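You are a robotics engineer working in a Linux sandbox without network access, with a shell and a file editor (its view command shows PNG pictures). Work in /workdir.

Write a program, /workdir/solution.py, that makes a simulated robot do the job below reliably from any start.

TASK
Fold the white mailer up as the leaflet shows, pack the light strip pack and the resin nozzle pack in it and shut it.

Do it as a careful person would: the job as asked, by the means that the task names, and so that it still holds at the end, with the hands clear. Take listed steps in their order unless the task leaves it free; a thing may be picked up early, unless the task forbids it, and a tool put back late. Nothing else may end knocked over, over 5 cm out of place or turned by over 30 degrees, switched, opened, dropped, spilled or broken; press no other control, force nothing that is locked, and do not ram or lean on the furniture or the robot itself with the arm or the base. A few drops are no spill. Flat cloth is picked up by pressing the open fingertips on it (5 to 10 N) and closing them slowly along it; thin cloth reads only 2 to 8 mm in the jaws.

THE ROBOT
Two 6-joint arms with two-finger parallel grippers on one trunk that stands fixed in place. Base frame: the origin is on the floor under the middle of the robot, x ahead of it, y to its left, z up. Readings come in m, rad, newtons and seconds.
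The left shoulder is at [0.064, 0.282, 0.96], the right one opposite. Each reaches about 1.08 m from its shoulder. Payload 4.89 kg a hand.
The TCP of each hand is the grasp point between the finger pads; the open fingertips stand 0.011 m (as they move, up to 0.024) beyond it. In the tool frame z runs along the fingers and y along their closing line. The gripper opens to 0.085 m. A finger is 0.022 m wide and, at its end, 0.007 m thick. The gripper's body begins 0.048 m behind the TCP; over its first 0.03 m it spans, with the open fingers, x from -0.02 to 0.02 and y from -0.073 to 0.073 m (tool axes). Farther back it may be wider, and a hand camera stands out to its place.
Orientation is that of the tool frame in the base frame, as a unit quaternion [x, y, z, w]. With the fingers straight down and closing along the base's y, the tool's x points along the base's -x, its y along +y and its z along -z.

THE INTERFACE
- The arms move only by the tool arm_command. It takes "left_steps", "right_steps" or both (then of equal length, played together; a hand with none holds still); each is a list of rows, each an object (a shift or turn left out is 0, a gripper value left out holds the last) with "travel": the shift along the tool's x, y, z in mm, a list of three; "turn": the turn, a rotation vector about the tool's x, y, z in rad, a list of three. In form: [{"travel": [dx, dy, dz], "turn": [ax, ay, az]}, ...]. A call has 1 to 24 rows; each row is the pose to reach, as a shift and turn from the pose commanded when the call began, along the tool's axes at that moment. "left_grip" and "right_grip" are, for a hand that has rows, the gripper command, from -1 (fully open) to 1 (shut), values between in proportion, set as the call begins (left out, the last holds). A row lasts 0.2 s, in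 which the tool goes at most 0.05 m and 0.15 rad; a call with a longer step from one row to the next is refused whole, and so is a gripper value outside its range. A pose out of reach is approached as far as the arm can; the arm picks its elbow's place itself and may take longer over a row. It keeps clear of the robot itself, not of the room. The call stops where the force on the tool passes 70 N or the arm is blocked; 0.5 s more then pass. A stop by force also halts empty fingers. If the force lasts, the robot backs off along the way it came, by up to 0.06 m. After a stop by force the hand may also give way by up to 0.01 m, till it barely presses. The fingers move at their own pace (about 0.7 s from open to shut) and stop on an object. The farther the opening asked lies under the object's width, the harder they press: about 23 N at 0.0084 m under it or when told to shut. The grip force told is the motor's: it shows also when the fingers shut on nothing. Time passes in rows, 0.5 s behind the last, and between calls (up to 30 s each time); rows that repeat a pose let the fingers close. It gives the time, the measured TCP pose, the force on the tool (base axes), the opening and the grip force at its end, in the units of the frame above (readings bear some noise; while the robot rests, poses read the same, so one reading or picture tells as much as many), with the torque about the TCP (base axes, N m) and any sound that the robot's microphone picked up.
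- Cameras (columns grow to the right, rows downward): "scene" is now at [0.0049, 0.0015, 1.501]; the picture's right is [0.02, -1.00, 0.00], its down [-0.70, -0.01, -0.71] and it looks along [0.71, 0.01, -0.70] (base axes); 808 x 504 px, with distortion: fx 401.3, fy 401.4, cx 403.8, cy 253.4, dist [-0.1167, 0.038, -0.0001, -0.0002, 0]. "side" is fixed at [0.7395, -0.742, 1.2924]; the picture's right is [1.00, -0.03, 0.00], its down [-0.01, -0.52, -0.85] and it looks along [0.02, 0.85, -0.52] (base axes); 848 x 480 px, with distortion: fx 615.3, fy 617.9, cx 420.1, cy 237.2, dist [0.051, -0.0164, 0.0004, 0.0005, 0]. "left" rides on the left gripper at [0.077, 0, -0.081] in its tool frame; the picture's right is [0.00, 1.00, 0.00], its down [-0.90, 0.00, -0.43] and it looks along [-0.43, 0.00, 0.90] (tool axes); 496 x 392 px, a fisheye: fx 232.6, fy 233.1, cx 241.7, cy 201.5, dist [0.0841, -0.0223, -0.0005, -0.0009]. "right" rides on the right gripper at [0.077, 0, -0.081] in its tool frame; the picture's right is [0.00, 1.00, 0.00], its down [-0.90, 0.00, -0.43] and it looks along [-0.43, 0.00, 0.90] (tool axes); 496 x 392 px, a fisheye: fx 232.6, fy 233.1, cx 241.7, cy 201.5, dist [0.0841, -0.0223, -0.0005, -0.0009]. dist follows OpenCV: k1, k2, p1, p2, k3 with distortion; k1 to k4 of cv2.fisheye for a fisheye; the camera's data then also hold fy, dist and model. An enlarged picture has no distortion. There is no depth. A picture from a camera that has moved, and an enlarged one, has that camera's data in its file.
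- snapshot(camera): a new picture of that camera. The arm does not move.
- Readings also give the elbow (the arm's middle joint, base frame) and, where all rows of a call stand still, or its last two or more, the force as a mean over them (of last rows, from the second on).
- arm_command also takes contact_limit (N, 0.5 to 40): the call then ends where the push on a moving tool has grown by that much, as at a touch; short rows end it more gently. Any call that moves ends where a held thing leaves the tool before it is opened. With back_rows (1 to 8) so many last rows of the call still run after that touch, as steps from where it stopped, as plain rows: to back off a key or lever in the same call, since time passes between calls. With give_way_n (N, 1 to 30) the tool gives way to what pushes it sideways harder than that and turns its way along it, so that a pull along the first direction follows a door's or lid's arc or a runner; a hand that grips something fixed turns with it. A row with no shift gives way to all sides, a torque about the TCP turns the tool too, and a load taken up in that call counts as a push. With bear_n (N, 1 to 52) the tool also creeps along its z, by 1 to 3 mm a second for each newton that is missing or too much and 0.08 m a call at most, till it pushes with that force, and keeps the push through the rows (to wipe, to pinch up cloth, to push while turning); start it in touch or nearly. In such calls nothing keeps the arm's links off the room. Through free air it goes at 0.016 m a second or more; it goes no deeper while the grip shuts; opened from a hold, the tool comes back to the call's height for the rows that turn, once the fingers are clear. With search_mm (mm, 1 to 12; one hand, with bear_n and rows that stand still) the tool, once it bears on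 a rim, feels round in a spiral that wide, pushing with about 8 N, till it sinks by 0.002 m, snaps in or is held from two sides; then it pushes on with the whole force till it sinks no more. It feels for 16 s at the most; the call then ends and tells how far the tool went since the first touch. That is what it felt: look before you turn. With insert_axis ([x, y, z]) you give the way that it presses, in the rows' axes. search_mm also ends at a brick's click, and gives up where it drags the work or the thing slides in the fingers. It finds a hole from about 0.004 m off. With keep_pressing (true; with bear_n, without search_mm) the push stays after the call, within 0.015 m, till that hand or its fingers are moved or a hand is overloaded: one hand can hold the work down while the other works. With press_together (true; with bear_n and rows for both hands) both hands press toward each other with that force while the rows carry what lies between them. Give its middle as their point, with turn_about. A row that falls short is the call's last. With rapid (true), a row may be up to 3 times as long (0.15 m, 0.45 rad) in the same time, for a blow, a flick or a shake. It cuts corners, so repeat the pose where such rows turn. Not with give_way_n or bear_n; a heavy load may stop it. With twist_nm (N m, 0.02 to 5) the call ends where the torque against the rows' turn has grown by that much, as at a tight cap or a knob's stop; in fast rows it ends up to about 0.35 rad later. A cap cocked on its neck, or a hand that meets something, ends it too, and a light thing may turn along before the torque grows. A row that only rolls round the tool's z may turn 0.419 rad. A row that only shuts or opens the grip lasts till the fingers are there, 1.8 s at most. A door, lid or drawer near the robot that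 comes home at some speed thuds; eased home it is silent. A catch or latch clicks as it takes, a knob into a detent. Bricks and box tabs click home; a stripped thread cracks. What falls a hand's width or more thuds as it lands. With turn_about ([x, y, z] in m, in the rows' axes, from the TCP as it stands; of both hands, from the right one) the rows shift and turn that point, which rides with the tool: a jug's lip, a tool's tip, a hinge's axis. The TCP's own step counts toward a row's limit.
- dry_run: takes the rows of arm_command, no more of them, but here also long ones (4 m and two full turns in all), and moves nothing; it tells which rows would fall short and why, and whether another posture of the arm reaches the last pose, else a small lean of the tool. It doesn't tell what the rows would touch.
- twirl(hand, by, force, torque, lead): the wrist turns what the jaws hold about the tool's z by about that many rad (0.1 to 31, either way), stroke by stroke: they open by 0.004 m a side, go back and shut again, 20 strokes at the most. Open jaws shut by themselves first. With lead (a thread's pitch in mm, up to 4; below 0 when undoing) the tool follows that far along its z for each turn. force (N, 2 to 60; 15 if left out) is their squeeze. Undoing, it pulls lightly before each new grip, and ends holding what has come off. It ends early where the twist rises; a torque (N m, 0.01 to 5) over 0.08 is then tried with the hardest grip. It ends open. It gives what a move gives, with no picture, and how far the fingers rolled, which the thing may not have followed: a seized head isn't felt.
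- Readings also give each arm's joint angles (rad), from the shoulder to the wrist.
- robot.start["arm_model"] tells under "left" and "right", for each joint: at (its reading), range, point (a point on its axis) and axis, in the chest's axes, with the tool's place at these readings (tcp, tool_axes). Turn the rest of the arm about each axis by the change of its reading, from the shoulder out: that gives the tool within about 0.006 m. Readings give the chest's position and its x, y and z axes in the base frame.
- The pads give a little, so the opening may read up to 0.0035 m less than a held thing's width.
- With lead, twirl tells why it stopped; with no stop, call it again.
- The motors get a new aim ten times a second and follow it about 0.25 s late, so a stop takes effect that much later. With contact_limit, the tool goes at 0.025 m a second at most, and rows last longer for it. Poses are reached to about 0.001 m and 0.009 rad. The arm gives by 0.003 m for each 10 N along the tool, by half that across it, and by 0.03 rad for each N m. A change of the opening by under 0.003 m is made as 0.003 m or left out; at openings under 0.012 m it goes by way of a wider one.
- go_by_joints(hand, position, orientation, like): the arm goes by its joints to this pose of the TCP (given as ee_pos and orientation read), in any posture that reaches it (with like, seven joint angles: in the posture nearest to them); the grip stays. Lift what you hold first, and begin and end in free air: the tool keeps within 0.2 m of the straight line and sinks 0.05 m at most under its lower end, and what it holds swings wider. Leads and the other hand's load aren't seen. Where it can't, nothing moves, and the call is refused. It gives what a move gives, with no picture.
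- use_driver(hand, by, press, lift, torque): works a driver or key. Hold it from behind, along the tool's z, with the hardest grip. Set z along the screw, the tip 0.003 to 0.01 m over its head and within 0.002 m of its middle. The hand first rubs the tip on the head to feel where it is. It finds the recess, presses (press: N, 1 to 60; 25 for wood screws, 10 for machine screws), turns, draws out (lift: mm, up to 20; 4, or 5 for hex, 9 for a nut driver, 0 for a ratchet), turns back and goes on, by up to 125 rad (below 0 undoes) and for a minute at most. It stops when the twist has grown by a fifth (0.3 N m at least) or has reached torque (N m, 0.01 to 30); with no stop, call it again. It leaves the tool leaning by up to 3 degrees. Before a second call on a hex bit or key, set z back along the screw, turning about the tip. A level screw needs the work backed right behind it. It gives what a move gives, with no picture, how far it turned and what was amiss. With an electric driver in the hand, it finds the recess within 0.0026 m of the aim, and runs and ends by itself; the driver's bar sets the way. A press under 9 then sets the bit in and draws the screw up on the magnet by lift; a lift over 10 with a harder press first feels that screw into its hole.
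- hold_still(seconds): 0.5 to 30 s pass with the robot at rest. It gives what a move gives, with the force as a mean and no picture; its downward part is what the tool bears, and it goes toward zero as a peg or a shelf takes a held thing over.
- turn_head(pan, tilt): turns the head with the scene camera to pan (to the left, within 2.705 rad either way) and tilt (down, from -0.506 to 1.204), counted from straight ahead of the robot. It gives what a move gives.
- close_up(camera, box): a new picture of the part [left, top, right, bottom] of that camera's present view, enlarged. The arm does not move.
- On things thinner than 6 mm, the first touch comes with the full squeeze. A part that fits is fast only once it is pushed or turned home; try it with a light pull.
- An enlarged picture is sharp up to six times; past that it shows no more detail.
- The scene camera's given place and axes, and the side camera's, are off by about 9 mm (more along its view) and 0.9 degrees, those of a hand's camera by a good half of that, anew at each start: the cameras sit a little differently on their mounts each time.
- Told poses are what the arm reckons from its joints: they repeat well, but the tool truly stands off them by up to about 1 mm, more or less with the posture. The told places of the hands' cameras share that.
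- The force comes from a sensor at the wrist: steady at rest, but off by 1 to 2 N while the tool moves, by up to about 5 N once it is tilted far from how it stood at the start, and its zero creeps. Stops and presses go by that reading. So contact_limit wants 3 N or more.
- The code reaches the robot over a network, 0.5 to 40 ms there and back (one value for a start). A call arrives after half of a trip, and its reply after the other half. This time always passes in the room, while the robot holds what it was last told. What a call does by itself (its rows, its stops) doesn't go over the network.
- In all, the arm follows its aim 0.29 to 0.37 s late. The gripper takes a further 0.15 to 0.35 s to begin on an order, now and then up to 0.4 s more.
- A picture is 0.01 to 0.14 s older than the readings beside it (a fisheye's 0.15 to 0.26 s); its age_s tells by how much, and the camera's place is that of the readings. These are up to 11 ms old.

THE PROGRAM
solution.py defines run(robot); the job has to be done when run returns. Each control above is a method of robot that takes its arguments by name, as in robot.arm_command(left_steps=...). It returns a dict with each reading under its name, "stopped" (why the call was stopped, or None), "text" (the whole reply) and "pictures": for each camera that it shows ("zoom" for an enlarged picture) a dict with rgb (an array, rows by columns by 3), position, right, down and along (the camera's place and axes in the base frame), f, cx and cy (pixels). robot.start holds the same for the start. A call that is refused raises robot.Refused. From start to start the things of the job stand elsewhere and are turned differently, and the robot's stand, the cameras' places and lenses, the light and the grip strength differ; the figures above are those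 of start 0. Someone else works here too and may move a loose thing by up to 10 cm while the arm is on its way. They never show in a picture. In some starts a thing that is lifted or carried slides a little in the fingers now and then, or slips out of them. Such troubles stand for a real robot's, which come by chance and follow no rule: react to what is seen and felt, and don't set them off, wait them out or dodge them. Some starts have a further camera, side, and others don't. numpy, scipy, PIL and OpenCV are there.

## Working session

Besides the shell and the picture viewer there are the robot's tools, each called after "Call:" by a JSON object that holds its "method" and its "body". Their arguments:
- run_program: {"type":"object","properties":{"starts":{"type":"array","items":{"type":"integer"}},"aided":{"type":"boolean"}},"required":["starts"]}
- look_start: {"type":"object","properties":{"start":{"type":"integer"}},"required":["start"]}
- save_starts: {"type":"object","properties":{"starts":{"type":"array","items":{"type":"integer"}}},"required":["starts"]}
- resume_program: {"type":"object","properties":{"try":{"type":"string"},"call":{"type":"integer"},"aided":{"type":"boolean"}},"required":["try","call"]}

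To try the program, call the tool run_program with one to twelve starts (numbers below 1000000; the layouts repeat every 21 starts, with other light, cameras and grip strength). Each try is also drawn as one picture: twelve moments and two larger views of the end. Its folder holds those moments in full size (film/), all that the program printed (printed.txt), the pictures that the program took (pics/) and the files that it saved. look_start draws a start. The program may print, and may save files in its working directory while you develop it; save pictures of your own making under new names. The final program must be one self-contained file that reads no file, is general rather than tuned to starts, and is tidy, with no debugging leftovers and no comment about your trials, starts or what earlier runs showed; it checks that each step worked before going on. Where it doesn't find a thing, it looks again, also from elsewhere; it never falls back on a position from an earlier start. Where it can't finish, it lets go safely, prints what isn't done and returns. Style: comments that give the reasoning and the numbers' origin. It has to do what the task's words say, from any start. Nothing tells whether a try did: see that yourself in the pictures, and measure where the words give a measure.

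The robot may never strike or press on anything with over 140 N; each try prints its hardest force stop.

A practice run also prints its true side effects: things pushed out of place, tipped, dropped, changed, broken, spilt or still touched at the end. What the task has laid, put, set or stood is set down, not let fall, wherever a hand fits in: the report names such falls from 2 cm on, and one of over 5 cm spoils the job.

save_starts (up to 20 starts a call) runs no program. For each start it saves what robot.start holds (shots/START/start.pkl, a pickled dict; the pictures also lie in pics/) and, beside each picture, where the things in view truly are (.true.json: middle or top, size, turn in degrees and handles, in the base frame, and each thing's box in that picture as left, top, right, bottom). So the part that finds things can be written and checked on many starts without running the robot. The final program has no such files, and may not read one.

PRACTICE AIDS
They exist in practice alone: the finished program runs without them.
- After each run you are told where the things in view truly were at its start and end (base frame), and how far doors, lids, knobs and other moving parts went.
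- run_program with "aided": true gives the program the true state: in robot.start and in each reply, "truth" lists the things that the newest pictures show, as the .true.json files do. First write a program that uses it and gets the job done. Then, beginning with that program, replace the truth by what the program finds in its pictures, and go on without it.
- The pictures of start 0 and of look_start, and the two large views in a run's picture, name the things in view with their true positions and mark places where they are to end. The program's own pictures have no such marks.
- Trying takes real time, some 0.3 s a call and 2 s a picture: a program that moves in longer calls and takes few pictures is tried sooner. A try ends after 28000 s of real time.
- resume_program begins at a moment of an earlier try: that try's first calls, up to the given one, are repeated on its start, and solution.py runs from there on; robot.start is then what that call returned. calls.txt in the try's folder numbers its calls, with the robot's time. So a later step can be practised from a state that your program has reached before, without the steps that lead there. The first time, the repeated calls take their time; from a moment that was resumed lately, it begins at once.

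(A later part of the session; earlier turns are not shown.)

```bash
cd /workdir && cat src/b_vision.py
```

```text
# ------------------------------------------------------------------------------------------------
# The mailer's shape: measured on enlarged pictures of the flat blank, scaled by its known size.
# u runs to the right, v from the base's middle toward the lid; creases lie in the card's mid-plane.

def panel_table():
    """Each panel's parent, a point on its crease, the crease's axis and its outline when flat."""
    def both_halves(half):
        return half + [(-u, v) for u, v in reversed(half)]

    panels = {
        "base": (None, 54 * V, -U, both_halves([(88.2, -54), (88.2, 54)])),
        "front": ("base", -54 * V, -U, both_halves([(84.8, -113.2), (84.8, -54)])),
        "back": ("base", 54 * V, U, both_halves([(84.8, 54), (84.8, 113.2)])),
        "lid": ("back", 113.2 * V, U, both_halves([(77.1, 113.2), (77.1, 217.5)])),
        "tuck": ("lid", 217.5 * V, U, both_halves([(72.2, 217.5), (72.2, 250), (66.3, 264.4), (52, 270.3)])),
    }
    ear = [(84.8, 57.2), (130.3, 57.3), (134.2, 61.3), (134.2, 94.7), (109.3, 109), (84.8, 111.6)]
    wing = [(77.1, 114.5), (88.7, 118), (100.6, 125.8), (114.5, 141.6), (126.5, 160), (126.5, 193.2), (77.1, 210.3)]
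    for side, hand in HAND.items():
        for name, parent, outline in (
                ("front ear", "front", [(u, -v) for u, v in ear]), ("back ear", "back", ear), ("wing", "lid", wing),
                ("wall", "base", [(88.2, -54), (93, -55.4), (147.1, -55.4), (147.1, 55.4), (93, 55.4), (88.2, 54)]),
                ("top", f"{hand} wall", [(147.1, -51.5), (154.1, -51.5), (154.1, 51.5), (147.1, 51.5)]),
                ("inner", f"{hand} top", [(154.1, -51.5), (210.1, -48.2), (210.1, 48.2), (154.1, 51.5)])):
            panels[f"{hand} {name}"] = (parent, side * outline[0][0] * U, -side * V,
                                        [(side * u, v) for u, v in outline])
    return panels


def sides_of(outline):
    """Start, end and outward normal of each side of a convex outline."""
    start = np.array(outline, float)
    end = np.roll(start, -1, axis=0)
    normal = (end - start) @ [[0, -1], [1, 0]]
    normal *= (np.sign(((start - start.mean(0)) * normal).sum(1)) / np.linalg.norm(normal, axis=1))[:, None]
    return start, end, normal


PANELS = panel_table()
SIDES = [sides_of(panel[3]) for panel in PANELS.values()]


def within(index, points):
    start, _, normal = SIDES[index]
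    return (points[:, :2] @ normal.T < (start * normal).sum(1)).all(1)


def edge_table():
    """Points 4 mm apart along all outlines: panel, place, outward normal and whether the card is cut there."""
    outlines = [(index, 1, sides) for index, sides in enumerate(SIDES)]
    for u in (-81.2, 81.2):
        for v in (-28, 28):
            slot = [(u - 2.25, v - 11.3), (u + 2.25, v - 11.3), (u + 2.25, v + 11.3), (u - 2.25, v + 11.3)]
            outlines.append((0, -1, sides_of(slot)))
    rows = []
    for index, sense, sides in outlines:
        for start, end, normal in zip(*sides):
            count = max(1, int(np.linalg.norm(end - start) / 4))
            rows += [(index, sense, *(start + (end - start) * (k + 0.5) / count), 0, *(sense * normal), 0)
                     for k in range(count)]
    rows = np.array(rows)
    point, outward, slot = rows[:, 2:5], rows[:, 5:8], rows[:, 1] < 0
    crease = np.any([within(index, point + outward) for index in range(len(SIDES))], axis=0)
    return rows[:, 0].astype(int), point, outward, slot | ~crease, slot


EDGE_PANEL, EDGE_POINT, EDGE_OUTWARD, EDGE_CUT, EDGE_SLOT = edge_table()


def carried_by(crease):
    """Which edge points move when this crease is folded."""
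    names = [crease]
    for name, panel in PANELS.items():
        if panel[0] in names:
            names.append(name)
    return np.isin(EDGE_PANEL, [list(PANELS).index(name) for name in names])


class Mailer:
    """The mailer as it stands: the frame of its base, and the degrees by which each crease is folded."""

    def __init__(self, frame, angles):
        placed = {None: (frame.axes, frame.point(Z * CARD / 2))}
        for name, (parent, pivot, axis, _) in PANELS.items():
            axes, origin = placed[parent]
            fold = turn(axis, angles.get(name, 0))
            placed[name] = axes @ fold, origin + axes @ (pivot - fold @ pivot)
        self.axes, self.origins = (np.array([placed[name][k] for name in PANELS]) for k in (0, 1))

    def outlines(self):
        return [origin + sides[0] @ axes[:, :2].T for origin, axes, sides in zip(self.origins, self.axes, SIDES)]

    def edge_points(self, face):
        """The edge points on the inner (face = 1) or outer (-1) face of the card."""
        flat = EDGE_POINT + np.outer(face, Z) * CARD / 2
        return self.origins[EDGE_PANEL] + np.einsum("nij,nj->ni", self.axes[EDGE_PANEL], flat)

    def first_hit(self, eye, points):
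        """How far the sight line through each point runs till it meets card, as a share of the way there."""
        nearest = np.full(len(points), np.inf)
        for index, (origin, axes) in enumerate(zip(self.origins, self.axes)):
            start, way = (eye - origin) @ axes, (points - eye) @ axes
            share = -start[2] / (way[:, 2] + 1e-9)
            # A point that lies buried in this panel is hidden as well.
            share[(np.abs(start[2] + way[:, 2]) < 1) & within(index, start + way)] = 0.998
            nearest = np.where(within(index, start + share[:, None] * way), np.minimum(nearest, share), nearest)
        return nearest

    def edges(self, camera):
        """Where the picture has to step from white card to something darker, and in which direction.

        That is so against the background, and also against other card where the brown cut shows.
        """
        normal = self.axes[EDGE_PANEL, :, 2]
        outward = np.einsum("nij,nj->ni", self.axes[EDGE_PANEL], EDGE_OUTWARD)
        sight = camera.position - self.edge_points(0 * EDGE_PANEL)
        sight /= np.linalg.norm(sight, axis=1)[:, None]
        face = np.sign((normal * sight).sum(1))
        points = self.edge_points(face)
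        cut_shows = EDGE_CUT & ((outward * sight).sum(1) > 0.3)
        along = np.cross(normal, outward)
        across = np.cross(along, sight)
        across *= np.sign((across * (outward - normal * (face * cut_shows)[:, None])).sum(1))[:, None]
        end_on = np.linalg.norm(across, axis=1) < 0.3
        in_view = self.first_hit(camera.position, points) > 0.999
        against_room = np.isinf(self.first_hit(camera.position, points + 3 * across))
        pixels = camera.project(points)
        tangent = camera.project(points + along) - pixels
        step = tangent @ [[0, -1], [1, 0]] / np.linalg.norm(tangent, axis=1)[:, None]
        step *= np.sign(((camera.project(points + across) - pixels) * step).sum(1))[:, None]
        shown = in_view & ~end_on & (cut_shows | against_room | EDGE_SLOT) & camera.shows(pixels)
        return shown, face, pixels, step


# ------------------------------------------------------------------------------------------------
# Seeing

class Camera:
    """A picture and its camera. `error` corrects the mount: three turns (degrees), three shifts (mm)."""

    def __init__(self, picture, error):
        self.picture = picture
        axes = np.column_stack([picture["right"], picture["down"], picture["along"]])
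        self.position = 1000 * np.array(picture["position"]) + axes @ error[3:]
        self.axes = axes @ Rotation.from_rotvec(np.radians(error[:3])).as_matrix()

    def project(self, points):
        x, y, z = np.moveaxis((points - self.position) @ self.axes, -1, 0)
        picture, k = self.picture, self.picture.get("dist", np.zeros(4))
        radius = np.hypot(x, y) + 1e-9
        if picture.get("model") == "fisheye":
            angle = np.arctan2(radius, z)
            scale = angle * np.polyval([k[3], k[2], k[1], k[0], 1], angle ** 2) / radius
        else:
            z = np.maximum(z, 1)
            scale = np.polyval([k[1], k[0], 1], (radius / z) ** 2) / z
        return np.stack([picture["cx"] + picture["f"] * x * scale,
                         picture["cy"] + picture.get("fy", picture["f"]) * y * scale], axis=-1)

    def shows(self, pixels):
        inside = ((pixels > 5) & (pixels < np.array(self.picture["rgb"].shape[1::-1]) - 6)).all(-1)
        if "hands" in self.picture:
            inside &= sample(self.picture["hands"], np.atleast_3d(pixels.T).T).reshape(inside.shape) == 0
        return inside

    def whiteness(self, pixels):
        """The weakest colour channel: high on white card, low on the table and on all that is coloured."""
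        if "white" not in self.picture:
            self.picture["white"] = cv2.GaussianBlur(self.picture["rgb"].min(2).astype("f4"), (0, 0), 0.6)
        return sample(self.picture["white"], pixels)

    def drop_to(self, height, points):
        """Where the sight lines through these points meet a level plane."""
        way = points - self.position
        return self.position + way * ((height - self.position[2]) / way[..., 2:])


def sample(image, pixels):
    return cv2.remap(image, pixels.astype("f4"), None, cv2.INTER_LINEAR, borderMode=cv2.BORDER_REPLICATE)


def paint_block(camera, image, pose, x, y, z, colour):
    """Paints over what a block hides that spans these ranges of a tool's axes."""
    corners = np.array([(a, b, c) for a in x for b in y for c in z])
    hull = cv2.convexHull(camera.project(pose[0] + corners @ pose[1].T).clip(-3000, 3000).astype("i4"))
    cv2.fillConvexPoly(image, hull, colour)


def plan_grid(low, high, height, cell):
    x, y = np.meshgrid(np.arange(low[0], high[0], cell), np.arange(low[1], high[1], cell), indexing="ij")
    return np.stack([x, y, np.full(x.shape, height)], axis=-1)


def find_steps(camera, pixels, step, reach):
    """The offset (pixels) of the best step from bright to dark across each edge, and its strength (0 to 1)."""
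    offsets = np.arange(-reach - 1.5, reach + 1.6, 0.5)
    line = pixels[:, None] + offsets[:, None] * step[:, None]
    # Averaging along the edge evens out the flutes that show in the cut.
    profile = sum(camera.whiteness(line + k * step[:, None, ::-1] * [1, -1]) for k in (-1.5, 0, 1.5)) / 3
    fall = profile[:, :-4] - profile[:, 4:]
    offsets = offsets[2:-2]
    best = 1 + (fall * (1 - 0.4 * (offsets / offsets[-1]) ** 2))[:, 1:-1].argmax(1)
    before, peak, after = (fall[np.arange(len(fall)), best + k] for k in (-1, 0, 1))
    offset = offsets[best] + np.clip(0.25 * (after - before) / np.maximum(2 * peak - before - after, 1e-3), -0.5, 0.5)
    white = np.percentile(camera.picture["white"], 97)
    return offset, np.clip(peak / (0.12 * white) - 0.5, 0, 1)


def agreement(camera, mailer, part=True, reach=2):
    """How many of the expected edges are in the picture, and how many were expected."""
    shown, _, pixels, step = mailer.edges(camera)
    shown &= part
    return (find_steps(camera, pixels[shown], step[shown], reach)[1].sum(), shown.sum()) if shown.any() else (0, 0)


def fit(scenes, start, spread, reaches):
    """Adjusts parameters till the edges fit. `scenes` turns them into (camera, mailer) pairs.

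    `spread` is how far each may be off at the outset; the search narrows through `reaches` (pixels).
    """
    start, spread = np.array(start, float), np.array(spread, float)
    shift = np.zeros(len(start))
    for reach in reaches:
        slopes, misses, strengths = [], [], []
        nudged = [scenes(start + spread * (shift + 0.01 * row)) for row in np.eye(len(start))]
        for k, (camera, mailer) in enumerate(scenes(start + spread * shift)):
            shown, face, pixels, step = mailer.edges(camera)
            if shown.any():
                offset, strength = find_steps(camera, pixels[shown], step[shown], reach)
                moved = np.array([pairs[k][0].project(pairs[k][1].edge_points(face)) for pairs in nudged]) - pixels
                slopes.append((moved * step).sum(-1).T[shown] / 0.01)
                misses.append(offset)
                strengths.append(strength)
        if not slopes:
            break
        slope, miss, strength = map(np.concatenate, (slopes, misses, strengths))
        change = np.zeros(len(start))
        for scale in np.geomspace(reach, max(0.6, reach / 6), 6):
            # Fingers and shadows make false edges: what does not agree with the rest loses its weight.
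            weighted = slope.T * strength / (1 + ((miss - slope @ change) / scale) ** 2) ** 2 / scale ** 2
            change = np.linalg.solve(weighted @ slope + np.eye(len(start)), weighted @ miss - shift)
        shift += change
    return start + spread * shift


def search_mailer(camera, near, angles, radius, yaws, cell=3):
    """Tries the mailer's silhouette at all places within `radius` of a frame, at each yaw."""
    half = 150
    corner = near.origin[:2] - radius - half * cell
    grid = plan_grid(corner, 2 * near.origin[:2] - corner, near.origin[2], cell)
    pixels = camera.project(grid)
    plan = camera.whiteness(pixels)
    plan[~camera.shows(pixels)] = np.median(plan)
    best = -np.inf, near
    for yaw in yaws:
        shape = np.zeros((2 * half, 2 * half), "u1")
        for outline in Mailer(Frame(near.origin, yaw), angles).outlines():
            cells = (camera.drop_to(near.origin[2], outline) - near.origin)[:, 1::-1] / cell + half
            cv2.fillConvexPoly(shape, np.round(cells).astype("i4"), 1)
        outside = cv2.dilate(shape, np.ones((13, 13), "u1")) - shape
        inside = shape - cv2.erode(shape, np.ones((13, 13), "u1"))
        contrast = cv2.matchTemplate(plan, (inside / inside.sum() - outside / outside.sum()).astype("f4"), cv2.TM_CCORR)
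        if contrast.max() > best[0]:
            row, column = np.unravel_index(contrast.argmax(), contrast.shape)
            best = contrast.max(), Frame(grid[row + half, column + half], yaw)
    return best[1]


def spot_blank(camera, height):
    """The place in the head's view that looks most like the flat blank."""
    centre = camera.drop_to(height, camera.position + camera.axes[:, 2])
    return search_mailer(camera, Frame(centre, 0), {}, 420, range(0, 360, 5))


def first_fit(picture, near, error):
    """Fits the flat blank's place together with the head camera's mount, which alone scales it by up to 3 %.

    Returns the share of the edges that fit, the place and the mount's error.
    """
    def scene(x):
        return Camera(picture, x[3:]), Mailer(Frame([*x[:2], near.origin[2]], x[2]), {})

    x = fit(lambda x: [scene(x)], [*near.origin[:2], near.yaw, *error], [25, 25, 4] + [0.9] * 3 + [12] * 3,
            (24, 20, 14, 8, 5, 3, 2))
    found, expected = agreement(*scene(x))
    return found / max(expected, 60), Frame([*x[:2], near.origin[2]], x[2]), x[3:]


def table_grey(camera, blank):
    """The table's colour in this camera, taken 15 mm outside the flat blank's edges."""
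    points = blank.edge_points(0 * EDGE_PANEL) + 15 * EDGE_OUTWARD @ blank.axes[0].T
    pixels = camera.project(points)
    bare = np.isinf(blank.first_hit(camera.position, points)) & camera.shows(pixels)
    return np.median(sample(camera.picture["rgb"], pixels[None, bare])[0], axis=0) + 1.0


def table_turn(camera, centre):
    """The degrees by which the table about this point is turned in the base frame.

    Its edges and the mat's all run the same way: summed along that way, the steps in the picture stand
    out most. The white leaflets stand askew, and are left out.
    """
    grid = plan_grid((-350, -500), (500, 500), 0, 3)
    white = camera.picture["rgb"].min(2)
    white = cv2.dilate((white > 0.8 * np.percentile(white, 99)).astype("u1"), np.ones((7, 7), "u1"))

    def score(yaw):
        pixels = camera.project(Frame(centre, yaw).point(grid))
        light, seen = np.log(camera.whiteness(pixels) + 10), camera.shows(pixels) & (sample(white, pixels) == 0)
        return ((np.clip(light[2:] - light[:-2], -0.15, 0.15) * (seen[2:] & seen[:-2])).sum(1) ** 2).sum()

    rough = max(np.degrees(np.arctan2(centre[1], centre[0])) + np.arange(-35, 35), key=score)
    return max(rough + np.arange(-1, 1, 0.1), key=score)


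class Table(Frame):
    """The room to work in: the table's front and right edges, the mat's edge and the leaflet's foot.

    They are given in the base frame turned square to the table: x across its front edge, y along it.
    """

    def __init__(self, head, hand, box):
        def plan_view(camera):
            """What this camera sees of the grid beside the blank, and in which colours against the table's."""
            covered = np.zeros(camera.picture["rgb"].shape[:2], "u1")
            for outline in blank.outlines():
                cv2.fillConvexPoly(covered, np.round(camera.project(outline)).astype("i4"), 1)
            pixels = camera.project(self.point(grid))
            seen = camera.shows(pixels) & (sample(cv2.dilate(covered, np.ones((9, 9), "u1")), pixels) == 0)
            colours = cv2.GaussianBlur(sample(camera.picture["rgb"], pixels).astype("f4") + 1, (5, 1), 0)
            return seen, *np.moveaxis(np.log(colours / table_grey(camera, blank)), 2, 0)

        super().__init__(box.origin * Z, table_turn(head, box.origin))
        blank, near = Mailer(box, {}), self.local(box.origin)
        grid = plan_grid(near[:2] - [330, 750], near[:2] + 450, 0, 1.5)
        x, y, self.left = grid[:, 0, 0], grid[0, :, 1], grid[0, -1, 1]

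        # An upper arm may hide the purple mat's edge from the head, but not from the hand.
        for camera in (hand, head):
            seen, red, green, blue = plan_view(camera)
            purple = (seen & (blue - green > 0.25) & (red > green) & (blue > -0.7)).sum(0) > 60
            self.left = y[purple].min(initial=self.left)
        band = (y < self.left - 15) & (y > self.left - 500)

        # The top is lighter than the table's front face: coming toward the robot, that is the first long step.
        plain = seen & (np.abs(blue - red) < 0.3)
        light = (red + green + blue) / 3
        step = np.clip(light[4:] - light[:-4], 0, 0.4) * (plain[4:] & plain[:-4])
        votes = step[:, band].mean(1) * (x[2:-2] < near[0] + 60)
        if votes.max() < 0.04:
            raise Trouble("the table's front edge is not in view")
        last = np.flatnonzero(votes > 0.6 * votes.max())[-1]
        self.front = x[max(last - 5, 0) + votes[max(last - 5, 0):last + 1].argmax() + 2]

        # To the right of the blank, the table ends at the first change of tint that runs along all of it.
        tint = (blue - red)[np.abs(x - self.front - 180) < 160]
        votes = np.abs(np.median(tint[:, 8:] - tint[:, :-8], axis=0)) * (y[4:-4] < near[1] - 260)
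        self.right = y[np.flatnonzero(votes >= min(0.07, votes.max()))[-1] + 2]

        white = (seen & (light > 0.45))[:, band].mean(1) > 0.22
        self.back = x[white & (x > self.front + 300)].min(initial=x[-1])
        self.corners = self.point(list(product((self.front, self.back), (self.left, self.right), [0])))

    def place(self, x, y, swing=0):
        """A frame on the table whose v axis points away from the front edge, or `swing` degrees left of that."""
        return Frame(self.point((x, y, 0)), self.yaw - 90 + swing)

    def inside(self, points):
        """How far these points lie inside the free part of the table's top."""
        x, y, _ = np.atleast_2d(self.local(points)).T
        return np.min([x - self.front, self.back - x, y - self.right, self.left - y])

    def headroom(self, balls):
        """How far an arm's balls keep from the table, the leaflets, what stands to the right, and the robot's stand."""
        x, y, z = np.moveaxis(self.local(balls), -1, 0)
        # A counter, 135 mm higher than the table, begins 185 mm to its right; bottles stand well back on it.
        gaps = [np.maximum(self.front - x, z), np.maximum(self.back - x, z - 300) - 10,
                np.maximum(y - self.right + 185, z - 135) - 45, np.maximum(y - self.right + 270, z - 330) - 10,
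                np.maximum(balls[..., 0] - 160, balls[..., 2] - 800)]
        return (np.min(gaps, axis=0) - LINKS).min()


# The packs are cartons of 84 x 48 x 17 mm.
PACK = np.array([(u, v, z) for u in (-24, 24) for v in (-42, 42) for z in (0, 17)], float)
PACKS = ("light strip pack", "resin nozzle pack")
# The range of hue (degrees) and the least saturation: blue print, orange print and yellow cloth.
COLOURS = {"light strip pack": (200, 232, 0.28), "resin nozzle pack": (10, 34, 0.36), "duster": (38, 62, 0.4)}


def coloured(camera, name, grey):
    """Which pixels have this thing's colour, once the light's cast is taken out with the table's grey."""
    balanced = cv2.GaussianBlur(camera.picture["rgb"] * (grey.mean() / grey), (0, 0), 0.7).astype("f4")
    hue, saturation, value = cv2.split(cv2.cvtColor(balanced, cv2.COLOR_RGB2HSV))
    low, high, least = COLOURS[name]
    return ((hue > low) & (hue < high) & (saturation > least) & (value > 0.3 * grey.mean())).astype("u1")


def find_packs(camera, name, grey, height):
    """Frames (v along the pack) that fit patches of the pack's colour, each with its misfit in mm."""
    mm_per_pixel = 0.9 * (height - camera.position[2]) / camera.axes[2, 2] / camera.picture["f"]
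    # The white label splits the colour in two; 22 mm of closing joins the halves.
    join = np.ones((int(22 / mm_per_pixel) | 1,) * 2, "u1")
    colour = cv2.morphologyEx(coloured(camera, name, grey), cv2.MORPH_OPEN, np.ones((3, 3), "u1"))
    count, labels = cv2.connectedComponents(cv2.morphologyEx(colour, cv2.MORPH_CLOSE, join))
    directions = np.column_stack(cos_sin(np.arange(0, 360, 7.5)))
    found = []
    for label in range(1, count):
        pixels = np.argwhere(labels == label)[:, ::-1]
        if not 1200 < len(pixels) * mm_per_pixel ** 2 < 9000:
            continue
        extent = (pixels @ directions.T).max(0) + 0.5

        def misfit(place):
            corners = camera.project(Frame([*place[:2], height], place[2]).point(PACK))
            return ((corners @ directions.T).max(0) - extent) * mm_per_pixel

        sight = camera.axes @ np.r_[(pixels.mean(0) - [camera.picture["cx"], camera.picture["cy"]]), camera.picture["f"]]
        middle = camera.drop_to(height + 8, camera.position + sight)
        best = min((least_squares(misfit, [*middle[:2], yaw], loss="soft_l1") for yaw in (0, 45, 90, 135)),
                   key=lambda result: result.cost)
        found.append((np.sqrt(np.mean(best.fun ** 2)), Frame([*best.x[:2], height], best.x[2])))
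    return sorted(found, key=lambda pair: pair[0])


class Eyes:
    """Takes the pictures, and keeps what is known of how the cameras sit on their mounts."""

    def __init__(self, hands):
        self.hands = hands
        self.errors = {name: np.zeros(6) for name in ("scene", *HAND.values())}
        self.greys = {}
        self.wide = None

    def shot(self, name):
        picture = self.hands.robot.snapshot(camera=name)["pictures"][name]
        picture["rgb"] = np.array(picture["rgb"], order="C")
        if name != "scene":
            return Camera(picture, self.errors[name])
        self.wide = picture
        return self.past_arms(picture)

    def zoom(self, points):
        """An enlarged scene picture of these points."""
        pixels = Camera(self.wide, self.errors["scene"]).project(points)
        size = np.array(self.wide["rgb"].shape[1::-1])
        # 14 pixels of margin are 35 mm on the table; enlarging past six times shows nothing more.
        half = size / 2 * np.clip(((np.ptp(pixels, axis=0) + 28) / size).max(), 1 / 6, 1)
        middle = np.clip((pixels.min(0) + pixels.max(0)) / 2, half, size - half)
        box = [int(edge) for edge in np.r_[middle - half, middle + half]]
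        return self.past_arms(self.hands.robot.close_up(camera="scene", box=box)["pictures"]["zoom"])

    def past_arms(self, picture):
        """The scene camera with this picture, and the parts of it marked that the arms hide."""
        camera = Camera(picture, self.errors["scene"])
        picture["hands"] = np.zeros(picture["rgb"].shape[:2], "u1")
        for side in HAND:
            pose, span = self.hands.pose(side), self.hands.opening(side) / 2 + 13
            # Fingers, linkage, body and hand camera are taken as blocks.
            for x, y, z in (((-12, 12), span, (24, -20)), ((-22, 22), 70, (-20, -100)),
                            ((-55, 42), 42, (-90, -190)), ((60, 100), 16, (-80, -118))):
                paint_block(camera, picture["hands"], pose, x, (-y, y), z, 255)
            for centre, radius in zip(arm_shape(side, [pose]).links[0], LINKS + 10):
                # A ball hides what its outline, seen from the camera, encloses.
                sight = unit(centre - camera.position)
                across = unit(np.cross(sight, Z))
                ring = centre + radius * np.column_stack(cos_sin(np.arange(0, 360, 30))) @ [across, np.cross(sight, across)]
                if sight @ camera.axes[:, 2] > 0.55:
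                    cv2.fillConvexPoly(picture["hands"], camera.project(ring).astype("i4"), 255)
        return camera


def track(camera, box, folds, creases):
    """Fits the mailer's place and folds, beginning with the last ones. `creases` may have moved far.

    Returns the share of the expected edges that the picture bears out, the place and the folds.
    """
    def refine(box, folds, names, spread, reaches):
        def state(x):
            return Frame([*x[:2], box.origin[2]], x[2]), {**folds, **dict(zip(names, x[3:]))}

        start = [*box.origin[:2], box.yaw, *(folds[name] for name in names)]
        return state(fit(lambda x: [(camera, Mailer(*state(x)))], start, spread + [1.5] * len(names), reaches))

    box, folds = refine(box, folds, [], [6, 6, 3], (16, 12, 8, 4))
    for crease in creases:
        def score(angle):
            found, expected = agreement(camera, Mailer(box, {**folds, crease: angle}), carried_by(crease), 3)
            # Without clear evidence, as behind a hand, the crease stays where it was expected.
            return found - 0.4 * expected - np.interp(abs(angle - folds[crease]), (0, 10, 25, 170), (0, 0.3, 5, 8))

        folds = {**folds, crease: max(np.arange(-40, 131, 2.0), key=score)}
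    box, folds = refine(box, folds, list(folds), [2, 2, 1], (8, 6, 4, 3, 2))
    found, expected = agreement(camera, Mailer(box, folds))
    return found / max(expected, 60), box, folds
```

```bash
cd /workdir && sed -n 1,300p src/c_bench.py
```

```text
# ------------------------------------------------------------------------------------------------
# Looking, holding and shifting

# The usual height of a work table serves till the cameras have measured this one.
TABLE_HEIGHT = 730
# No point of the flat blank lies farther than 230 mm from this one.
BLANK_MIDDLE = np.array([0, 46, 0])
# With the base's middle this far inside the table's edge, fingers get under the front wall and both flaps.
EDGE = 22

# Where a hand keeps the card still: the point between its fingertips, its axes and its opening.
Hold = namedtuple("Hold", "point axes opening")
# One hand goes through poses while the other keeps a hold, or is free (None).
Stage = namedtuple("Stage", "side poses hold")
BASE_HOLD = Hold((32, 24, CARD), attitude(), 60)


def held(hold, above=0):
    return tips_at(np.add(hold.point, above * Z), hold.axes, hold.opening)


class Bench:
    """What is known of the scene, and the plain moves. These are given in the mailer's frame,
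    with u counting toward the side of the hand that moves."""

    def __init__(self, robot):
        self.hands = Hands(robot)
        self.eyes = Eyes(self.hands)
        camera = self.eyes.shot("scene")
        self.box = spot_blank(camera, TABLE_HEIGHT)
        self.turn = table_turn(camera, self.box.origin)
        # The hand that is nearer the table's right part leads: it measures, carries the packs and shuts the lid.
        self.lead = LEFT if self.turn > 18 else RIGHT
        self.folds = dict.fromkeys(list(PANELS)[1:], 0.0)
        self.unsure = set()
        self.table = None
        self.loose = {}
        self.surveyed = None

    # ---- moving

    def go(self, side, *poses, opening=None, **options):
        way = [within_reach(side, self.box.pose(pose, side)) if pose[0][2] > 90 else self.box.pose(pose, side)
               for pose in poses] or [self.hands.aim[side]]
        return self.hands.move({side: way}, None if opening is None else {side: opening}, **options)

    def here(self, side, shift=(0, 0, 0)):
        return shifted(self.box.local_pose(self.hands.aim[side], side), shift)

    def short_of(self, side, pose):
        return np.linalg.norm(self.box.local_pose(self.hands.pose(side), side)[0] - pose[0])

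    def facing(self, side, place):
        """A frame on the table at this place (base frame) whose v axis points away from the hand's shoulder."""
        return Frame([*place[:2], self.box.origin[2]], bearing(side, place) - 90)

    def over(self, side, place, height):
        """The pose with the fingertips this high over a place on the table (base frame)."""
        pose = self.facing(side, place).pose(tips_at(height * Z, attitude(back=-15), 40), side)
        return self.box.local_pose(pose, side)

    def bear(self, side, force, *poses, **options):
        down = self.hands.aim[side][1].T @ -Z
        self.go(side, *poses, bear_n=force, insert_axis=down.tolist(), **options)

    def across(self, side, start, end):
        """The way from one pose in free air to another, in a bow about the shoulder."""
        start, end = self.box.pose(start, side), self.box.pose(end, side)
        frames = [Frame(SHOULDER[side], yaw - 90) for yaw in np.linspace(bearing(side, start[0]), bearing(side, end[0]), 5)]
        start, end = frames[0].local_pose(start, side), frames[-1].local_pose(end, side)
        middle = between(start, end, 0.5)
        if np.linalg.norm(rotvec(start[1].T @ end[1])) > np.radians(110):
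            # The wrist cannot turn through its back: a wide turn goes by way of the camera facing the shoulder.
            middle = middle[0], attitude(back=-15)
        way = between(start, middle, 0.5), middle, between(middle, end, 0.5), end
        return [self.box.local_pose(frame.pose(pose, side), side) for frame, pose in zip(frames[1:], way)]

    def travel(self, side, pose, opening, height=200):
        """Up, across and down again."""
        start, end = ((np.r_[point[:2], max(point[2], height)], axes) for point, axes in (self.here(side), pose))
        if self.here(side)[0][2] < height - 1:
            self.go(side, start)
        self.go(side, *self.across(side, start, end), pose, opening=opening, still=1)
        # Rows count from the last aim, which drifts by a millimetre with each long call. At rest it is read anew.
        self.hands.aim[side] = self.hands.pose(side)

    def open_jaws(self, side, opening):
        """Opens a hand that was under load, and takes where it then stands as its aim."""
        self.go(side, opening=opening, still=4)
        self.hands.aim[side] = self.hands.pose(side)

    def park(self, *sides):
        """Beside the work and out of the scene camera's view, above all that stands on the table."""
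        ways = {}
        for side in sides:
            # Where the robot stands turned, the arm nearer the table has to swing that much farther aside.
            aside = 16 + max(-side * self.turn, 0)
            frame = Frame(SHOULDER[side], self.turn - 90 - side * aside)
            place = self.box.local_pose(frame.pose((np.array([0, 450, 30]), attitude()), side), side)
            if np.linalg.norm(place[0] - self.here(side)[0]) > 2:
                ways[side] = [self.box.pose(pose, side) for pose in self.across(side, self.here(side), place)]
        self.hands.move(ways)

    def press(self, side, force, depth=18):
        if not self.go(side, self.here(side, (0, 0, -depth)), step=3, contact_limit=6):
            raise Trouble("the holding hand found nothing to press on")
        self.bear(side, force, still=8, keep_pressing=True)
        self.touched(self.hands.pose(side), self.hands.opening(side))  #dev

    def approach(self, side, pose, opening, height):
        """Goes to a pose just short of the mailer, and sees to it that the mailer is still there."""
        self.travel(side, pose, opening, height)
        self.check_place()

    def feel_to(self, side, pose, limit):
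        """A last stretch through what should be free air; it ends at a push of `limit` newtons."""
        if self.go(side, pose, step=5, contact_limit=limit):
            raise Trouble("something is in the hand's way")

    def hold(self, side, hold, force, height=150):
        """Presses the card on the table with both fingertips, and keeps pressing."""
        self.approach(side, held(hold, max(75 - hold.point[2], 25)), hold.opening, height)
        self.feel_to(side, held(hold, 10), 12)
        self.press(side, force, depth=22)
        self.check_place()

    def press_base(self, side, force):
        """The lid's weight may have tipped the base up: the fingers bring it down along an arc about the crease."""
        arc = [held(BASE_HOLD._replace(point=(32, 65 - 42 * c, 3 + 42 * s))) for c, s in map(cos_sin, (60, 45, 30, 12))]
        self.travel(side, shifted(arc[0], 40 * Z), BASE_HOLD.opening, height=220)
        self.go(side, *arc, step=6)
        self.press(side, force)
        self.check_place("back", mm=20)

    def pinch(self, side, name):
        self.go(side, opening=0, still=5)
        if self.hands.opening(side) < 1.5:
            raise Trouble(f"the {name} is not in the jaws")

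    def let_go(self, side, *shifts):
        """Lifts a hand that has pressed. Its aim lay below where it stood, so it is read anew in free air."""
        self.go(side, self.here(side, (0, 0, 35)), step=10, still=1)
        self.hands.aim[side] = self.hands.pose(side)
        if shifts:
            self.go(side, *[self.here(side, shift) for shift in shifts])

    def withdraw(self):
        """From wherever they are, the hands put down what they hold, let go and back out along their fingers."""
        hands = self.hands
        hands.aim = {side: hands.pose(side) for side in HAND}
        if hands.carrying and hands.read(self.lead, "grip_force") > 1:
            with suppress(Trouble):
                (u, v, _), axes = self.here(self.lead)
                if not self.flat() and np.hypot(u, v) < 170:
                    # From over the box, the pack goes back to the table beside it.
                    self.carry(*[(np.array(point), axes) for point in ((u, v, 110), (235, v, 110), (235, v, 55))])
                self.set_down()
        hands.carrying = False
        # The hand that holds the card down goes last, or the other would push the mailer away.
        for side in sorted(HAND, key=lambda side: hands.force(side)[2]):
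            with suppress(Trouble):
                self.open_jaws(side, min(hands.opening(side) + 16, 85))
                point, axes = self.here(side)
                if point[2] < 240:
                    point = point - 70 * axes[:, 2]
                    self.go(side, (point, axes), (np.r_[point[:2], max(point[2], 200)], axes), step=20)
        with suppress(Trouble):
            self.park(*HAND)
            hands.wait(0.5)
        hands.aim = {side: hands.pose(side) for side in HAND}

    # ---- looking

    def look(self, *creases):
        """Finds the mailer anew, and the angles of the creases named and of those bent since the last look."""
        creases = [crease for crease in self.folds if crease in creases or crease in self.unsure]
        # Taken end for end, the flat blank still fits 70 % of its edges; a wrong place of the box fits 40 %.
        enough = 0.8 if self.flat() else 0.68
        box, results = self.box, []
        for reach, swing in ((0, 0), (150, 45), (200, 180)):
            if reach:
                yaws = self.box.yaw + np.arange(-swing, swing, 5)
                box = search_mailer(self.eyes.shot("scene"), self.box, self.folds, reach, yaws)
            camera = self.eyes.zoom(np.vstack(Mailer(box, self.folds).outlines()))
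            if not reach and agreement(camera, Mailer(box, self.folds))[1] < 60:
                # An elbow is in the way. The hands go on by feel, and the next look makes up for this one.
                note('  hidden #%d' % self.hands.robot.n, agreement(camera, Mailer(box, self.folds)), truth_text(self, box))  #dev
                return
            results.append(track(camera, box, self.folds, creases))
            if results[-1][0] < 0.8 and 5 < self.folds["back"] < 50:
                # Half creased, the blank may have tipped over on its lid, with the base in the air.
                results.append(track(camera, box, {**self.folds, "base": self.folds["back"]}, creases))
            share, found, folds = max(results, key=lambda result: result[0])
            self.seen(camera, creases, found, folds, share)  #dev
            if share > enough:
                break
        # A weaker fit counts only as the best of all three searches.
        if share < enough - 0.18:
            raise Trouble("the mailer is not to be seen")
        self.box, self.folds, self.unsure = found, {crease: folds[crease] for crease in self.folds}, set()

    def survey(self):
        """A look with both hands out of the way, unless the last one was such a look and nothing has moved since."""
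        self.park(*HAND)
        if self.surveyed is not self.hands.reply:
            self.look()
            self.surveyed = self.hands.reply

    def check_place(self, *creases, mm=10):
        """Looks, and gives up the present move if the mailer is not where that move was planned for."""
        before = self.box
        self.look(*creases)
        if not self.box.near(before, mm, mm / 2):
            raise Trouble("the mailer has been moved")

    def expect(self, folds):
        """Notes where creases should come to rest. The next look measures them."""
        self.folds.update(folds)
        self.unsure.update(folds)

    def flat(self):
        return self.folds["front"] < 20 and self.folds["back"] < 8

    def find_blank(self):
        """A first, rough place for the blank: where the head looks, or beside it."""
        pan, tilt = self.hands.reply["head pan, tilt"]
        for aside in (0, 0.4, -0.4):
            if aside:
                self.hands.robot.turn_head(pan=pan + aside, tilt=tilt)
            box = spot_blank(self.eyes.shot("scene"), TABLE_HEIGHT)
            picture = self.eyes.zoom(np.vstack(Mailer(box, {}).outlines())).picture
            share, box, error = first_fit(picture, box, self.eyes.errors["scene"])
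            if share > 0.78:
                self.box, self.eyes.errors["scene"] = box, error
                return
        raise Trouble("the flat mailer is not to be seen")

    def calibrate(self):
        """Fits the blank's place and both cameras' mounts to three views of the hand's camera and one of the head's.

        The hand's views lie far apart and are turned against each other, so that an error of
        its mount shows as a disagreement between them, not as a shift of the blank. Returns the last of them.
        """
        side, name = self.lead, HAND[self.lead]
        over = self.facing(side, self.box.point(BLANK_MIDDLE))
        first = self.eyes.zoom(np.vstack(Mailer(self.box, {}).outlines()))
        pictures = []
        for place, axes in (((100, -50, 170), attitude(out=15, back=-15, spin=80)),
                            ((-70, -50, 180), attitude(back=-15, spin=-80)), ((0, -90, 170), attitude(back=-15))):
            self.travel(side, self.box.local_pose(over.pose((np.array(place), axes), side), side), 85, 0)
            self.go(side, still=1)
            pictures.append(self.eyes.shot(name).picture)
        self.park(side)
        self.look()
        share, before, _ = track(first, self.box, {}, [])
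        if share < 0.6 or not self.box.near(before, 3, 1):
            raise Trouble("the mailer has been moved")
        rough = search_mailer(Camera(pictures[-1], self.eyes.errors[name]), self.box, {}, 45,
                              self.box.yaw + np.arange(-4, 5, 2), cell=2)
        scene_error = self.eyes.errors["scene"] + np.r_[0, 0, 0, (rough.origin - self.box.origin) @ first.axes]

        def scenes(x):
            cameras = [Camera(picture, x[4:10]) for picture in pictures] + [Camera(first.picture, x[10:])]
            return list(product(cameras, [Mailer(Frame(x[:3], x[3]), {})]))

        spread = [10, 10, 15, 3] + [0.5] * 3 + [4] * 3 + [0.9] * 3 + [12] * 3
        x = fit(scenes, np.r_[rough.origin, rough.yaw, self.eyes.errors[name], scene_error], spread,
                (14, 14, 8, 5, 3, 2, 2))
        self.calibrated(pictures, first, x, scenes)  #dev
        if any(found < 0.5 * expected for found, expected in (agreement(*pair) for pair in scenes(x))):
            raise Trouble("the cameras do not agree on the blank's place")
        self.box = Frame(x[:3], x[3])
        self.eyes.errors.update({name: x[4:10], "scene": x[10:]})
        if not self.eyes.greys:
            self.eyes.greys = {name: table_grey(*scenes(x)[2]), "scene": table_grey(*scenes(x)[3])}
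        return scenes(x)[2][0]

    # ---- choosing where to work

    def arm_room(self, frame, stages):
        """The least room (mm) that the arms have in these stages of work, with the mailer in this frame."""
        room = []
        for side, poses, hold in stages:
            arms = [arm_shape(side, [frame.pose(pose, side) for pose in poses])]
            if hold:
                arms.append(arm_shape(-side, [frame.pose(held(hold, 20), -side)]))
                room.append(between_arms(*arms))
            room += [min(self.table.headroom(arm.links), *arm.stretch, *arm.limits) for arm in arms]
        return min(room)

    def station(self, ways, skew=None, carried=()):
        """Shifts the mailer till there is room for one of these ways (lists of stages), and tells for which.

        With `skew`, it has to lie at the table's edge, square to within so many degrees.
        The table has to be under its middle, under each hold and under the points `carried`.
        """
        table = self.table
```

```bash
cd /workdir && sed -n 300,570p src/c_bench.py
```

```text
        def rooms(frame):
            off_mat = table.left - 4 - table.local(frame.point(lying))[:, 1].max()
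            for way in ways:
                pressed = [np.multiply(hold.point, (-side, 1, 0)) for side, _, hold in way if hold]
                room = min(off_mat, 5 * (table.inside(frame.point([-7 * V, *pressed, *carried])) - 10))
                yield room if room < 0 else min(room, self.arm_room(frame, way))

        def best_place():
            """The place nearest to square, by the edge and next to the mat that has 20 mm of room, else the roomiest."""
            grid = product([0] if skew else range(0, 101, 20), range(-135, 400, 15), [0] if skew else range(-75, 76, 15))
            best = 0, None
            for ahead, aside, swing in sorted(grid, key=lambda row: np.abs(row) @ (0.5, 1, 4)):
                frame = table.place(table.front + EDGE + ahead, table.left - 238 - aside, swing)
                best = max(best, (max(rooms(frame)), frame), key=lambda pair: pair[0])
                if best[0] > 20:
                    break
            if best[1] is None:
                raise Trouble("there is no place on the table where both arms can do this")
            note('  goal', (table.local(best[1].origin) - [table.front, table.left, 0])[:2], round(best[1].yaw - table.yaw + 90), np.array(list(rooms(best[1]))))  #dev
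            return best[1]

        goal = None
        for _ in range(12):
            planned = self.box
            self.survey()
            lying = np.vstack(Mailer(Frame(0 * Z, 0), self.folds).outlines())
            lying = lying[lying[:, 2] < 10]
            room = np.array(list(rooms(self.box)))
            at_edge = self.box.near(table.place(table.front + EDGE, table.local(self.box.origin)[1]), 3.5, skew or 0)
            if room.max() > 0 and (at_edge or not skew):
                note('  station', (table.local(self.box.origin) - [table.front, table.left, 0])[:2], '%.1f' % wrap(self.box.yaw - table.yaw + 90), room)  #dev
                return np.minimum(room, 8).argmax()
            if goal is None:
                goal, planned = best_place(), self.box
            # Even on a short way the card lags up to 6 mm and 2 degrees behind the hand: the next move allows for it.
            self.shift(Frame(goal.origin + np.clip(planned.origin - self.box.origin, -6, 6),
                             goal.yaw + np.clip(wrap(planned.yaw - self.box.yaw), -2, 2)))
        raise Trouble("the mailer does not follow the hand")

    # ---- shifting the mailer

    def shift(self, goal):
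        """One move toward this place, or of a pack that is in the way."""
        if self.folds["back"] > 60:
            ends = [np.r_[frame.point(-54 * V), self.box.yaw + wrap(frame.yaw - self.box.yaw)] for frame in (self.box, goal)]
            if not self.clear_packs([frame_at(row, -54 * V) for row in np.linspace(*ends, 20)]):
                self.slide(goal)
            return
        ways = self.ways_to(goal)
        if self.clear_packs([frame_at(row, self.grip_point()) for row in np.vstack(ways)]):
            return
        # How far a wide turn came out has to be seen before the mailer goes near the edge.
        self.drag(np.vstack(ways[:2] if abs(wrap(goal.yaw - self.box.yaw)) > 10 else ways))

    def handiest(self, stages, frames):
        """The first of these stages for which the arm has room in all the frames, else the least cramped."""
        return max(stages, key=lambda stage: min(20, *(self.arm_room(frame, [stage]) for frame in frames)))

    def slide(self, goal):
        """The standing front wall is a handle: pinched by its middle, the box goes just where the hand goes."""
        c, s = cos_sin(self.folds["front"])
        grips = [Stage(side, [tips_at((0, -54 - height * c, 1.4 + height * s),
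                                      attitude(back=self.folds["front"] - 90, spin=90) @ turn(V, lean))
                              for height in (30, 95)], None)
                 for lean in (0, 27, -27) for side in (self.lead, -self.lead)]
        side, (grip, above), _ = self.handiest(grips, (self.box, goal))
        self.approach(side, above, 30, 120)
        self.feel_to(side, grip, 8)
        self.pinch(side, "front wall")
        self.box = goal
        self.go(side, grip, step=12, still=2)
        self.go(side, opening=30, still=4)
        self.go(side, above, shifted(above, (120, 0, 50)), step=25)
        self.park(side)

    def grip_point(self):
        return BLANK_MIDDLE if self.flat() else BASE_HOLD.point[1] * V

    def ways_to(self, goal):
        """Three ways, as rows of x, y, z (of the grip point) and yaw: to where it can turn, the turn, and the rest.

        On the spot, the table holds the wide card against turning better than two fingertips turn it.
        Once the card slides, little of that friction is left: so it is turned while it goes in circles.
        """
        def line(a, b):
            return np.linspace(a, b, 2 + int(np.linalg.norm((b - a)[:2]) / 20))

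        table, swing = self.table, wrap(goal.yaw - self.box.yaw)
        start = np.r_[self.box.point(self.grip_point()), self.box.yaw]
        end = goal.point(self.grip_point())
        pivot = start.copy()
        if self.flat() and (abs(swing) > 10 or abs(goal.local(start[:3])[0]) > 30):
            # Here the blank is off the mat, the table carries it all round, and the leaflet's foot is out of its way.
            point = table.point((min(table.front + 185, table.back - 280), table.local(end)[1], 0))
            beyond = max(np.linalg.norm(from_shoulder(self.lead, point)) - 905, 0)
            pivot[:3] = point - 1.2 * beyond * table.axes[:, 0]
        circles = int(np.ceil((abs(swing) - 0.7) / 12))
        turning = [pivot]
        for t in np.linspace(0, 1, 12 * circles + 1)[1:]:
            c, s = cos_sin(135 + 360 * circles * t)
            turning.append(pivot + np.r_[table.axes @ (14 + 20 * c, -14 + 20 * s, 0), swing * t])
        return line(start, pivot), np.array(turning), line(turning[-1], np.r_[end, turning[-1][3]])

    def drag(self, way):
        """Slides the mailer under two fingertips: rubber grips the card better than the card grips the table."""
        # The wrist has room for 84 degrees of the card's turn, half on each side of straight ahead.
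        way = way[np.abs(way[:, 3] - way[0, 3]) <= 84]
        # The pads creep: the card follows by 94 % of the way and two thirds of the turn. The arm gives by 2 mm.
        hand_way = way[0] + (way - way[0]) * [1.06, 1.06, 1, 1.5]
        hand_way[-1, :2] += 2 * unit(way[-1, :2] - way[-2, :2])
        frames = [frame_at(row, self.grip_point()) for row in hand_way]

        def hold(side):
            if not self.flat():
                return BASE_HOLD
            ahead = bearing(side, hand_way[:, :3].mean(0)) - 90 - (hand_way[0, 3] + hand_way[-1, 3]) / 2
            return Hold(BLANK_MIDDLE + CARD * Z, turn(Z, side * wrap(ahead)) @ attitude(back=-15), 85)

        side = self.handiest([Stage(side, [held(hold(side))], None) for side in (self.lead, -self.lead)], frames).side
        if self.flat():
            self.hold(side, hold(side), 14, height=110)
        else:
            self.press_base(side, 14)
        pose = self.here(side)
        self.bear(side, 14, *[self.box.local_pose(frame.pose(pose, side), side) for frame in frames], step=13, still=3)
        self.box = frame_at(way[-1], self.grip_point())
        self.let_go(side, (0, 0, 70))
        self.park(side)

    # ---- handling the packs

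    def find_pack(self, name):
        """The pack's frame, v along it. The head looks first, then the hand from above."""
        table, height = self.table, self.box.origin[2]
        for misfit, pack in find_packs(self.eyes.zoom(table.corners), name, self.eyes.greys["scene"], height):
            if misfit < 3 and table.inside(pack.origin) > -40:
                return pack
        places = [self.loose[name].origin] if name in self.loose else []
        for place in places + [table.point((table.front + ahead, table.right + 170, 0)) for ahead in (100, 280)]:
            self.travel(self.lead, self.over(self.lead, place, 180), 85, height=260)
            pack = self.pack_under_hand(name, height)
            if pack and table.inside(pack.origin) > -40:
                return pack
        raise Trouble(f"the {name} is not to be seen")

    def pack_under_hand(self, name, height):
        side = self.lead
        self.go(side, still=1)
        camera = self.eyes.shot(HAND[side])
        # Near the pack, the fingers shine in its colour.
        for y in np.outer((1, -1), self.hands.opening(side) / 2 + np.array([-4, 14])):
            paint_block(camera, camera.picture["rgb"], self.hands.pose(side), (-14, 14), y, (-20, 24), (0, 0, 0))
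        found = find_packs(camera, name, self.eyes.greys[HAND[side]], height)
        self.pack_seen(camera, name, height, found)  #dev
        return found[0][1] if found and found[0][0] < 3 else None

    def over_pack(self, pack, z):
        """The pose with the fingertips z above the pack's underside.

        The hand leans 15 degrees along the pack, as it must in the box to clear the lid. An upright
        hand reaches 900 mm, and 4.7 mm more for each degree that it leans: far off it leans sideways, too.
        """
        side = self.lead
        outward = from_shoulder(side, pack.origin)
        across, along, _ = unit(outward) @ pack.axes
        lacking = np.linalg.norm(outward) - 875 - 4.7 * 15 * along
        out = -side * np.sign(across) * np.clip(lacking / 4.7 / max(abs(across), 0.3), 0, 10)
        return self.box.local_pose(pack.pose(tips_at((0, 3, z), attitude(out=out, back=-15), 48), side), side)

    def pick(self, name, pack):
        side = self.lead
        yaw = bearing(side, pack.origin) - 90
        pack = Frame(pack.origin, yaw + wrap(pack.yaw - yaw, 180))
        # The hand's own pictures are the more exact, and show whether the pack is still there on the way down.
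        heights, clear = [65, 30], 110 if self.flat() else 260
        for _ in range(8):
            aimed = pack
            self.travel(side, self.over_pack(aimed, heights[0]), 66, height=clear)
            pack = self.pack_under_hand(name, aimed.origin[2])
            if pack is None:
                raise Trouble(f"the {name} is not where it was")
            pack = Frame(pack.origin, aimed.yaw + wrap(pack.yaw - aimed.yaw, 180))
            heights, clear = (heights[1:], 0) if pack.near(aimed, 12, 10) else ([65, 30], 110)
            if not heights:
                break
        else:
            raise Trouble(f"the {name} does not stay in its place")
        self.go(side, self.over_pack(pack, 25), step=15)
        lowest = self.over_pack(pack, 9)
        if self.go(side, lowest, step=4, contact_limit=7) or self.short_of(side, lowest) > 3:
            raise Trouble(f"the fingers find no room beside the {name}")
        # Each millimetre adds 2 to 6 N. 4 N carry the carton, a full squeeze crushes it. The jaws make
        # no steps under 3 mm, so they open in between.
        for opening in range(46, 39, -1):
            self.go(side, opening=opening, still=6)
            self.log('grip %.1f %.1f' % (self.hands.opening(side), self.hands.read(side, 'grip_force')), side)  #dev
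            if self.hands.read(side, "grip_force") > 3.8:
                break
            self.go(side, opening=52, still=4)
        else:
            raise Trouble(f"the {name} is not in the jaws")
        self.hands.carrying = True
        self.carry(self.here(side, (0, 0, 24)), step=8)

    def carry(self, *poses, step=20):
        self.go(self.lead, *poses, step=step)
        if self.hands.read(self.lead, "grip_force") < 1:
            raise Trouble("the pack has slipped out of the jaws")

    def set_down(self):
        """Lowers the pack till it stands on something, and lets go. A touch high up has to be felt twice."""
        side = self.lead
        point, axes = self.here(side)
        lowest = np.r_[point[:2], 6 + tip_depth(48) * -axes[2, 2]], axes
        for _ in range(2):
            if not self.go(side, lowest, step=4, contact_limit=5) or self.here(side)[0][2] < lowest[0][2] + 8:
                break
        self.hands.carrying = False
        self.go(side, opening=54, still=4)
        self.go(side, (np.r_[point[:2], 110], axes), step=12)

    def clear_packs(self, way):
        """Moves a pack aside that lies in the mailer's way, or where the hands will work. True if it did."""
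        if self.flat():
            self.loose = {name: self.find_pack(name) for name in PACKS}
        table, goal = self.table, way[-1]
        # Where the right arm hardly reaches the table, the box will have to go to meet it all along the edge.
        strip = 260 * (self.lead == LEFT)
        edges = Mailer(Frame(0 * Z, 0), self.folds).edge_points(0 * EDGE_PANEL)[EDGE_CUT] * (1, 1, 0)
        now, swept = cKDTree(way[0].point(edges)), cKDTree(np.vstack([frame.point(edges) for frame in way]))

        def room(pack):
            """The flat side flaps end at u = 213 mm, and a hand that leans outward needs 25 mm more."""
            rim = pack.point(np.vstack([PACK[::2], PACK[::2] * [1, 0, 0]]))
            # A pack that the mailer only leaves behind may lie as close as it likes.
            needed = min(20, now.query(rim)[0].min() - 2)
            return min(swept.query(rim)[0].min() - needed, (np.abs(goal.local(rim)) - (238, 200, np.inf)).max(1).min(),
                       table.local(rim)[:, 0].min() - table.front - strip if strip else np.inf)

        in_way = [name for name, pack in self.loose.items() if room(pack) < 0]
        if not in_way:
            return False
        spots = [table.place(x, y) for x in np.arange(table.front + 60, table.back - 60, 10)
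                 for y in np.arange(table.right + 42, table.left - 388, 10)]
        spots = [spot for spot in spots if np.linalg.norm(from_shoulder(self.lead, spot.origin)) < 900
                 and room(spot) > 10 and swept.query(spot.point(PACK[::2]))[0].min() > 30]
        for name in sorted(in_way, key=lambda name: table.local(self.loose[name].origin)[1]):
            free = [spot for spot in spots
                    if not any(spot.near(pack, 110, 360) for other, pack in self.loose.items() if other != name)]
            if free:
                pack = self.loose[name]
                spot = min(free, key=lambda spot: np.linalg.norm(spot.origin - pack.origin) - 3 * min(room(spot), 20))
                if strip:
                    corner = table.point((table.back - 90, table.right, 0))
                    spot = min(free, key=lambda spot: np.linalg.norm((spot.origin - corner) @ table.axes * (3, 1, 0)))
                self.pick(name, pack if self.flat() else self.find_pack(name))
                self.carry(self.over_pack(spot, 33))
                self.set_down()
                self.loose[name] = spot
                self.park(self.lead)
                return True
        raise Trouble(f"there is no free place for the {in_way[0]}")


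def frame_at(row, point):
    """The frame whose `point` lies at a row's x, y and z, turned by the row's yaw."""
    return Frame(row[:3] - turn(Z, row[3]) @ point, row[3])
```

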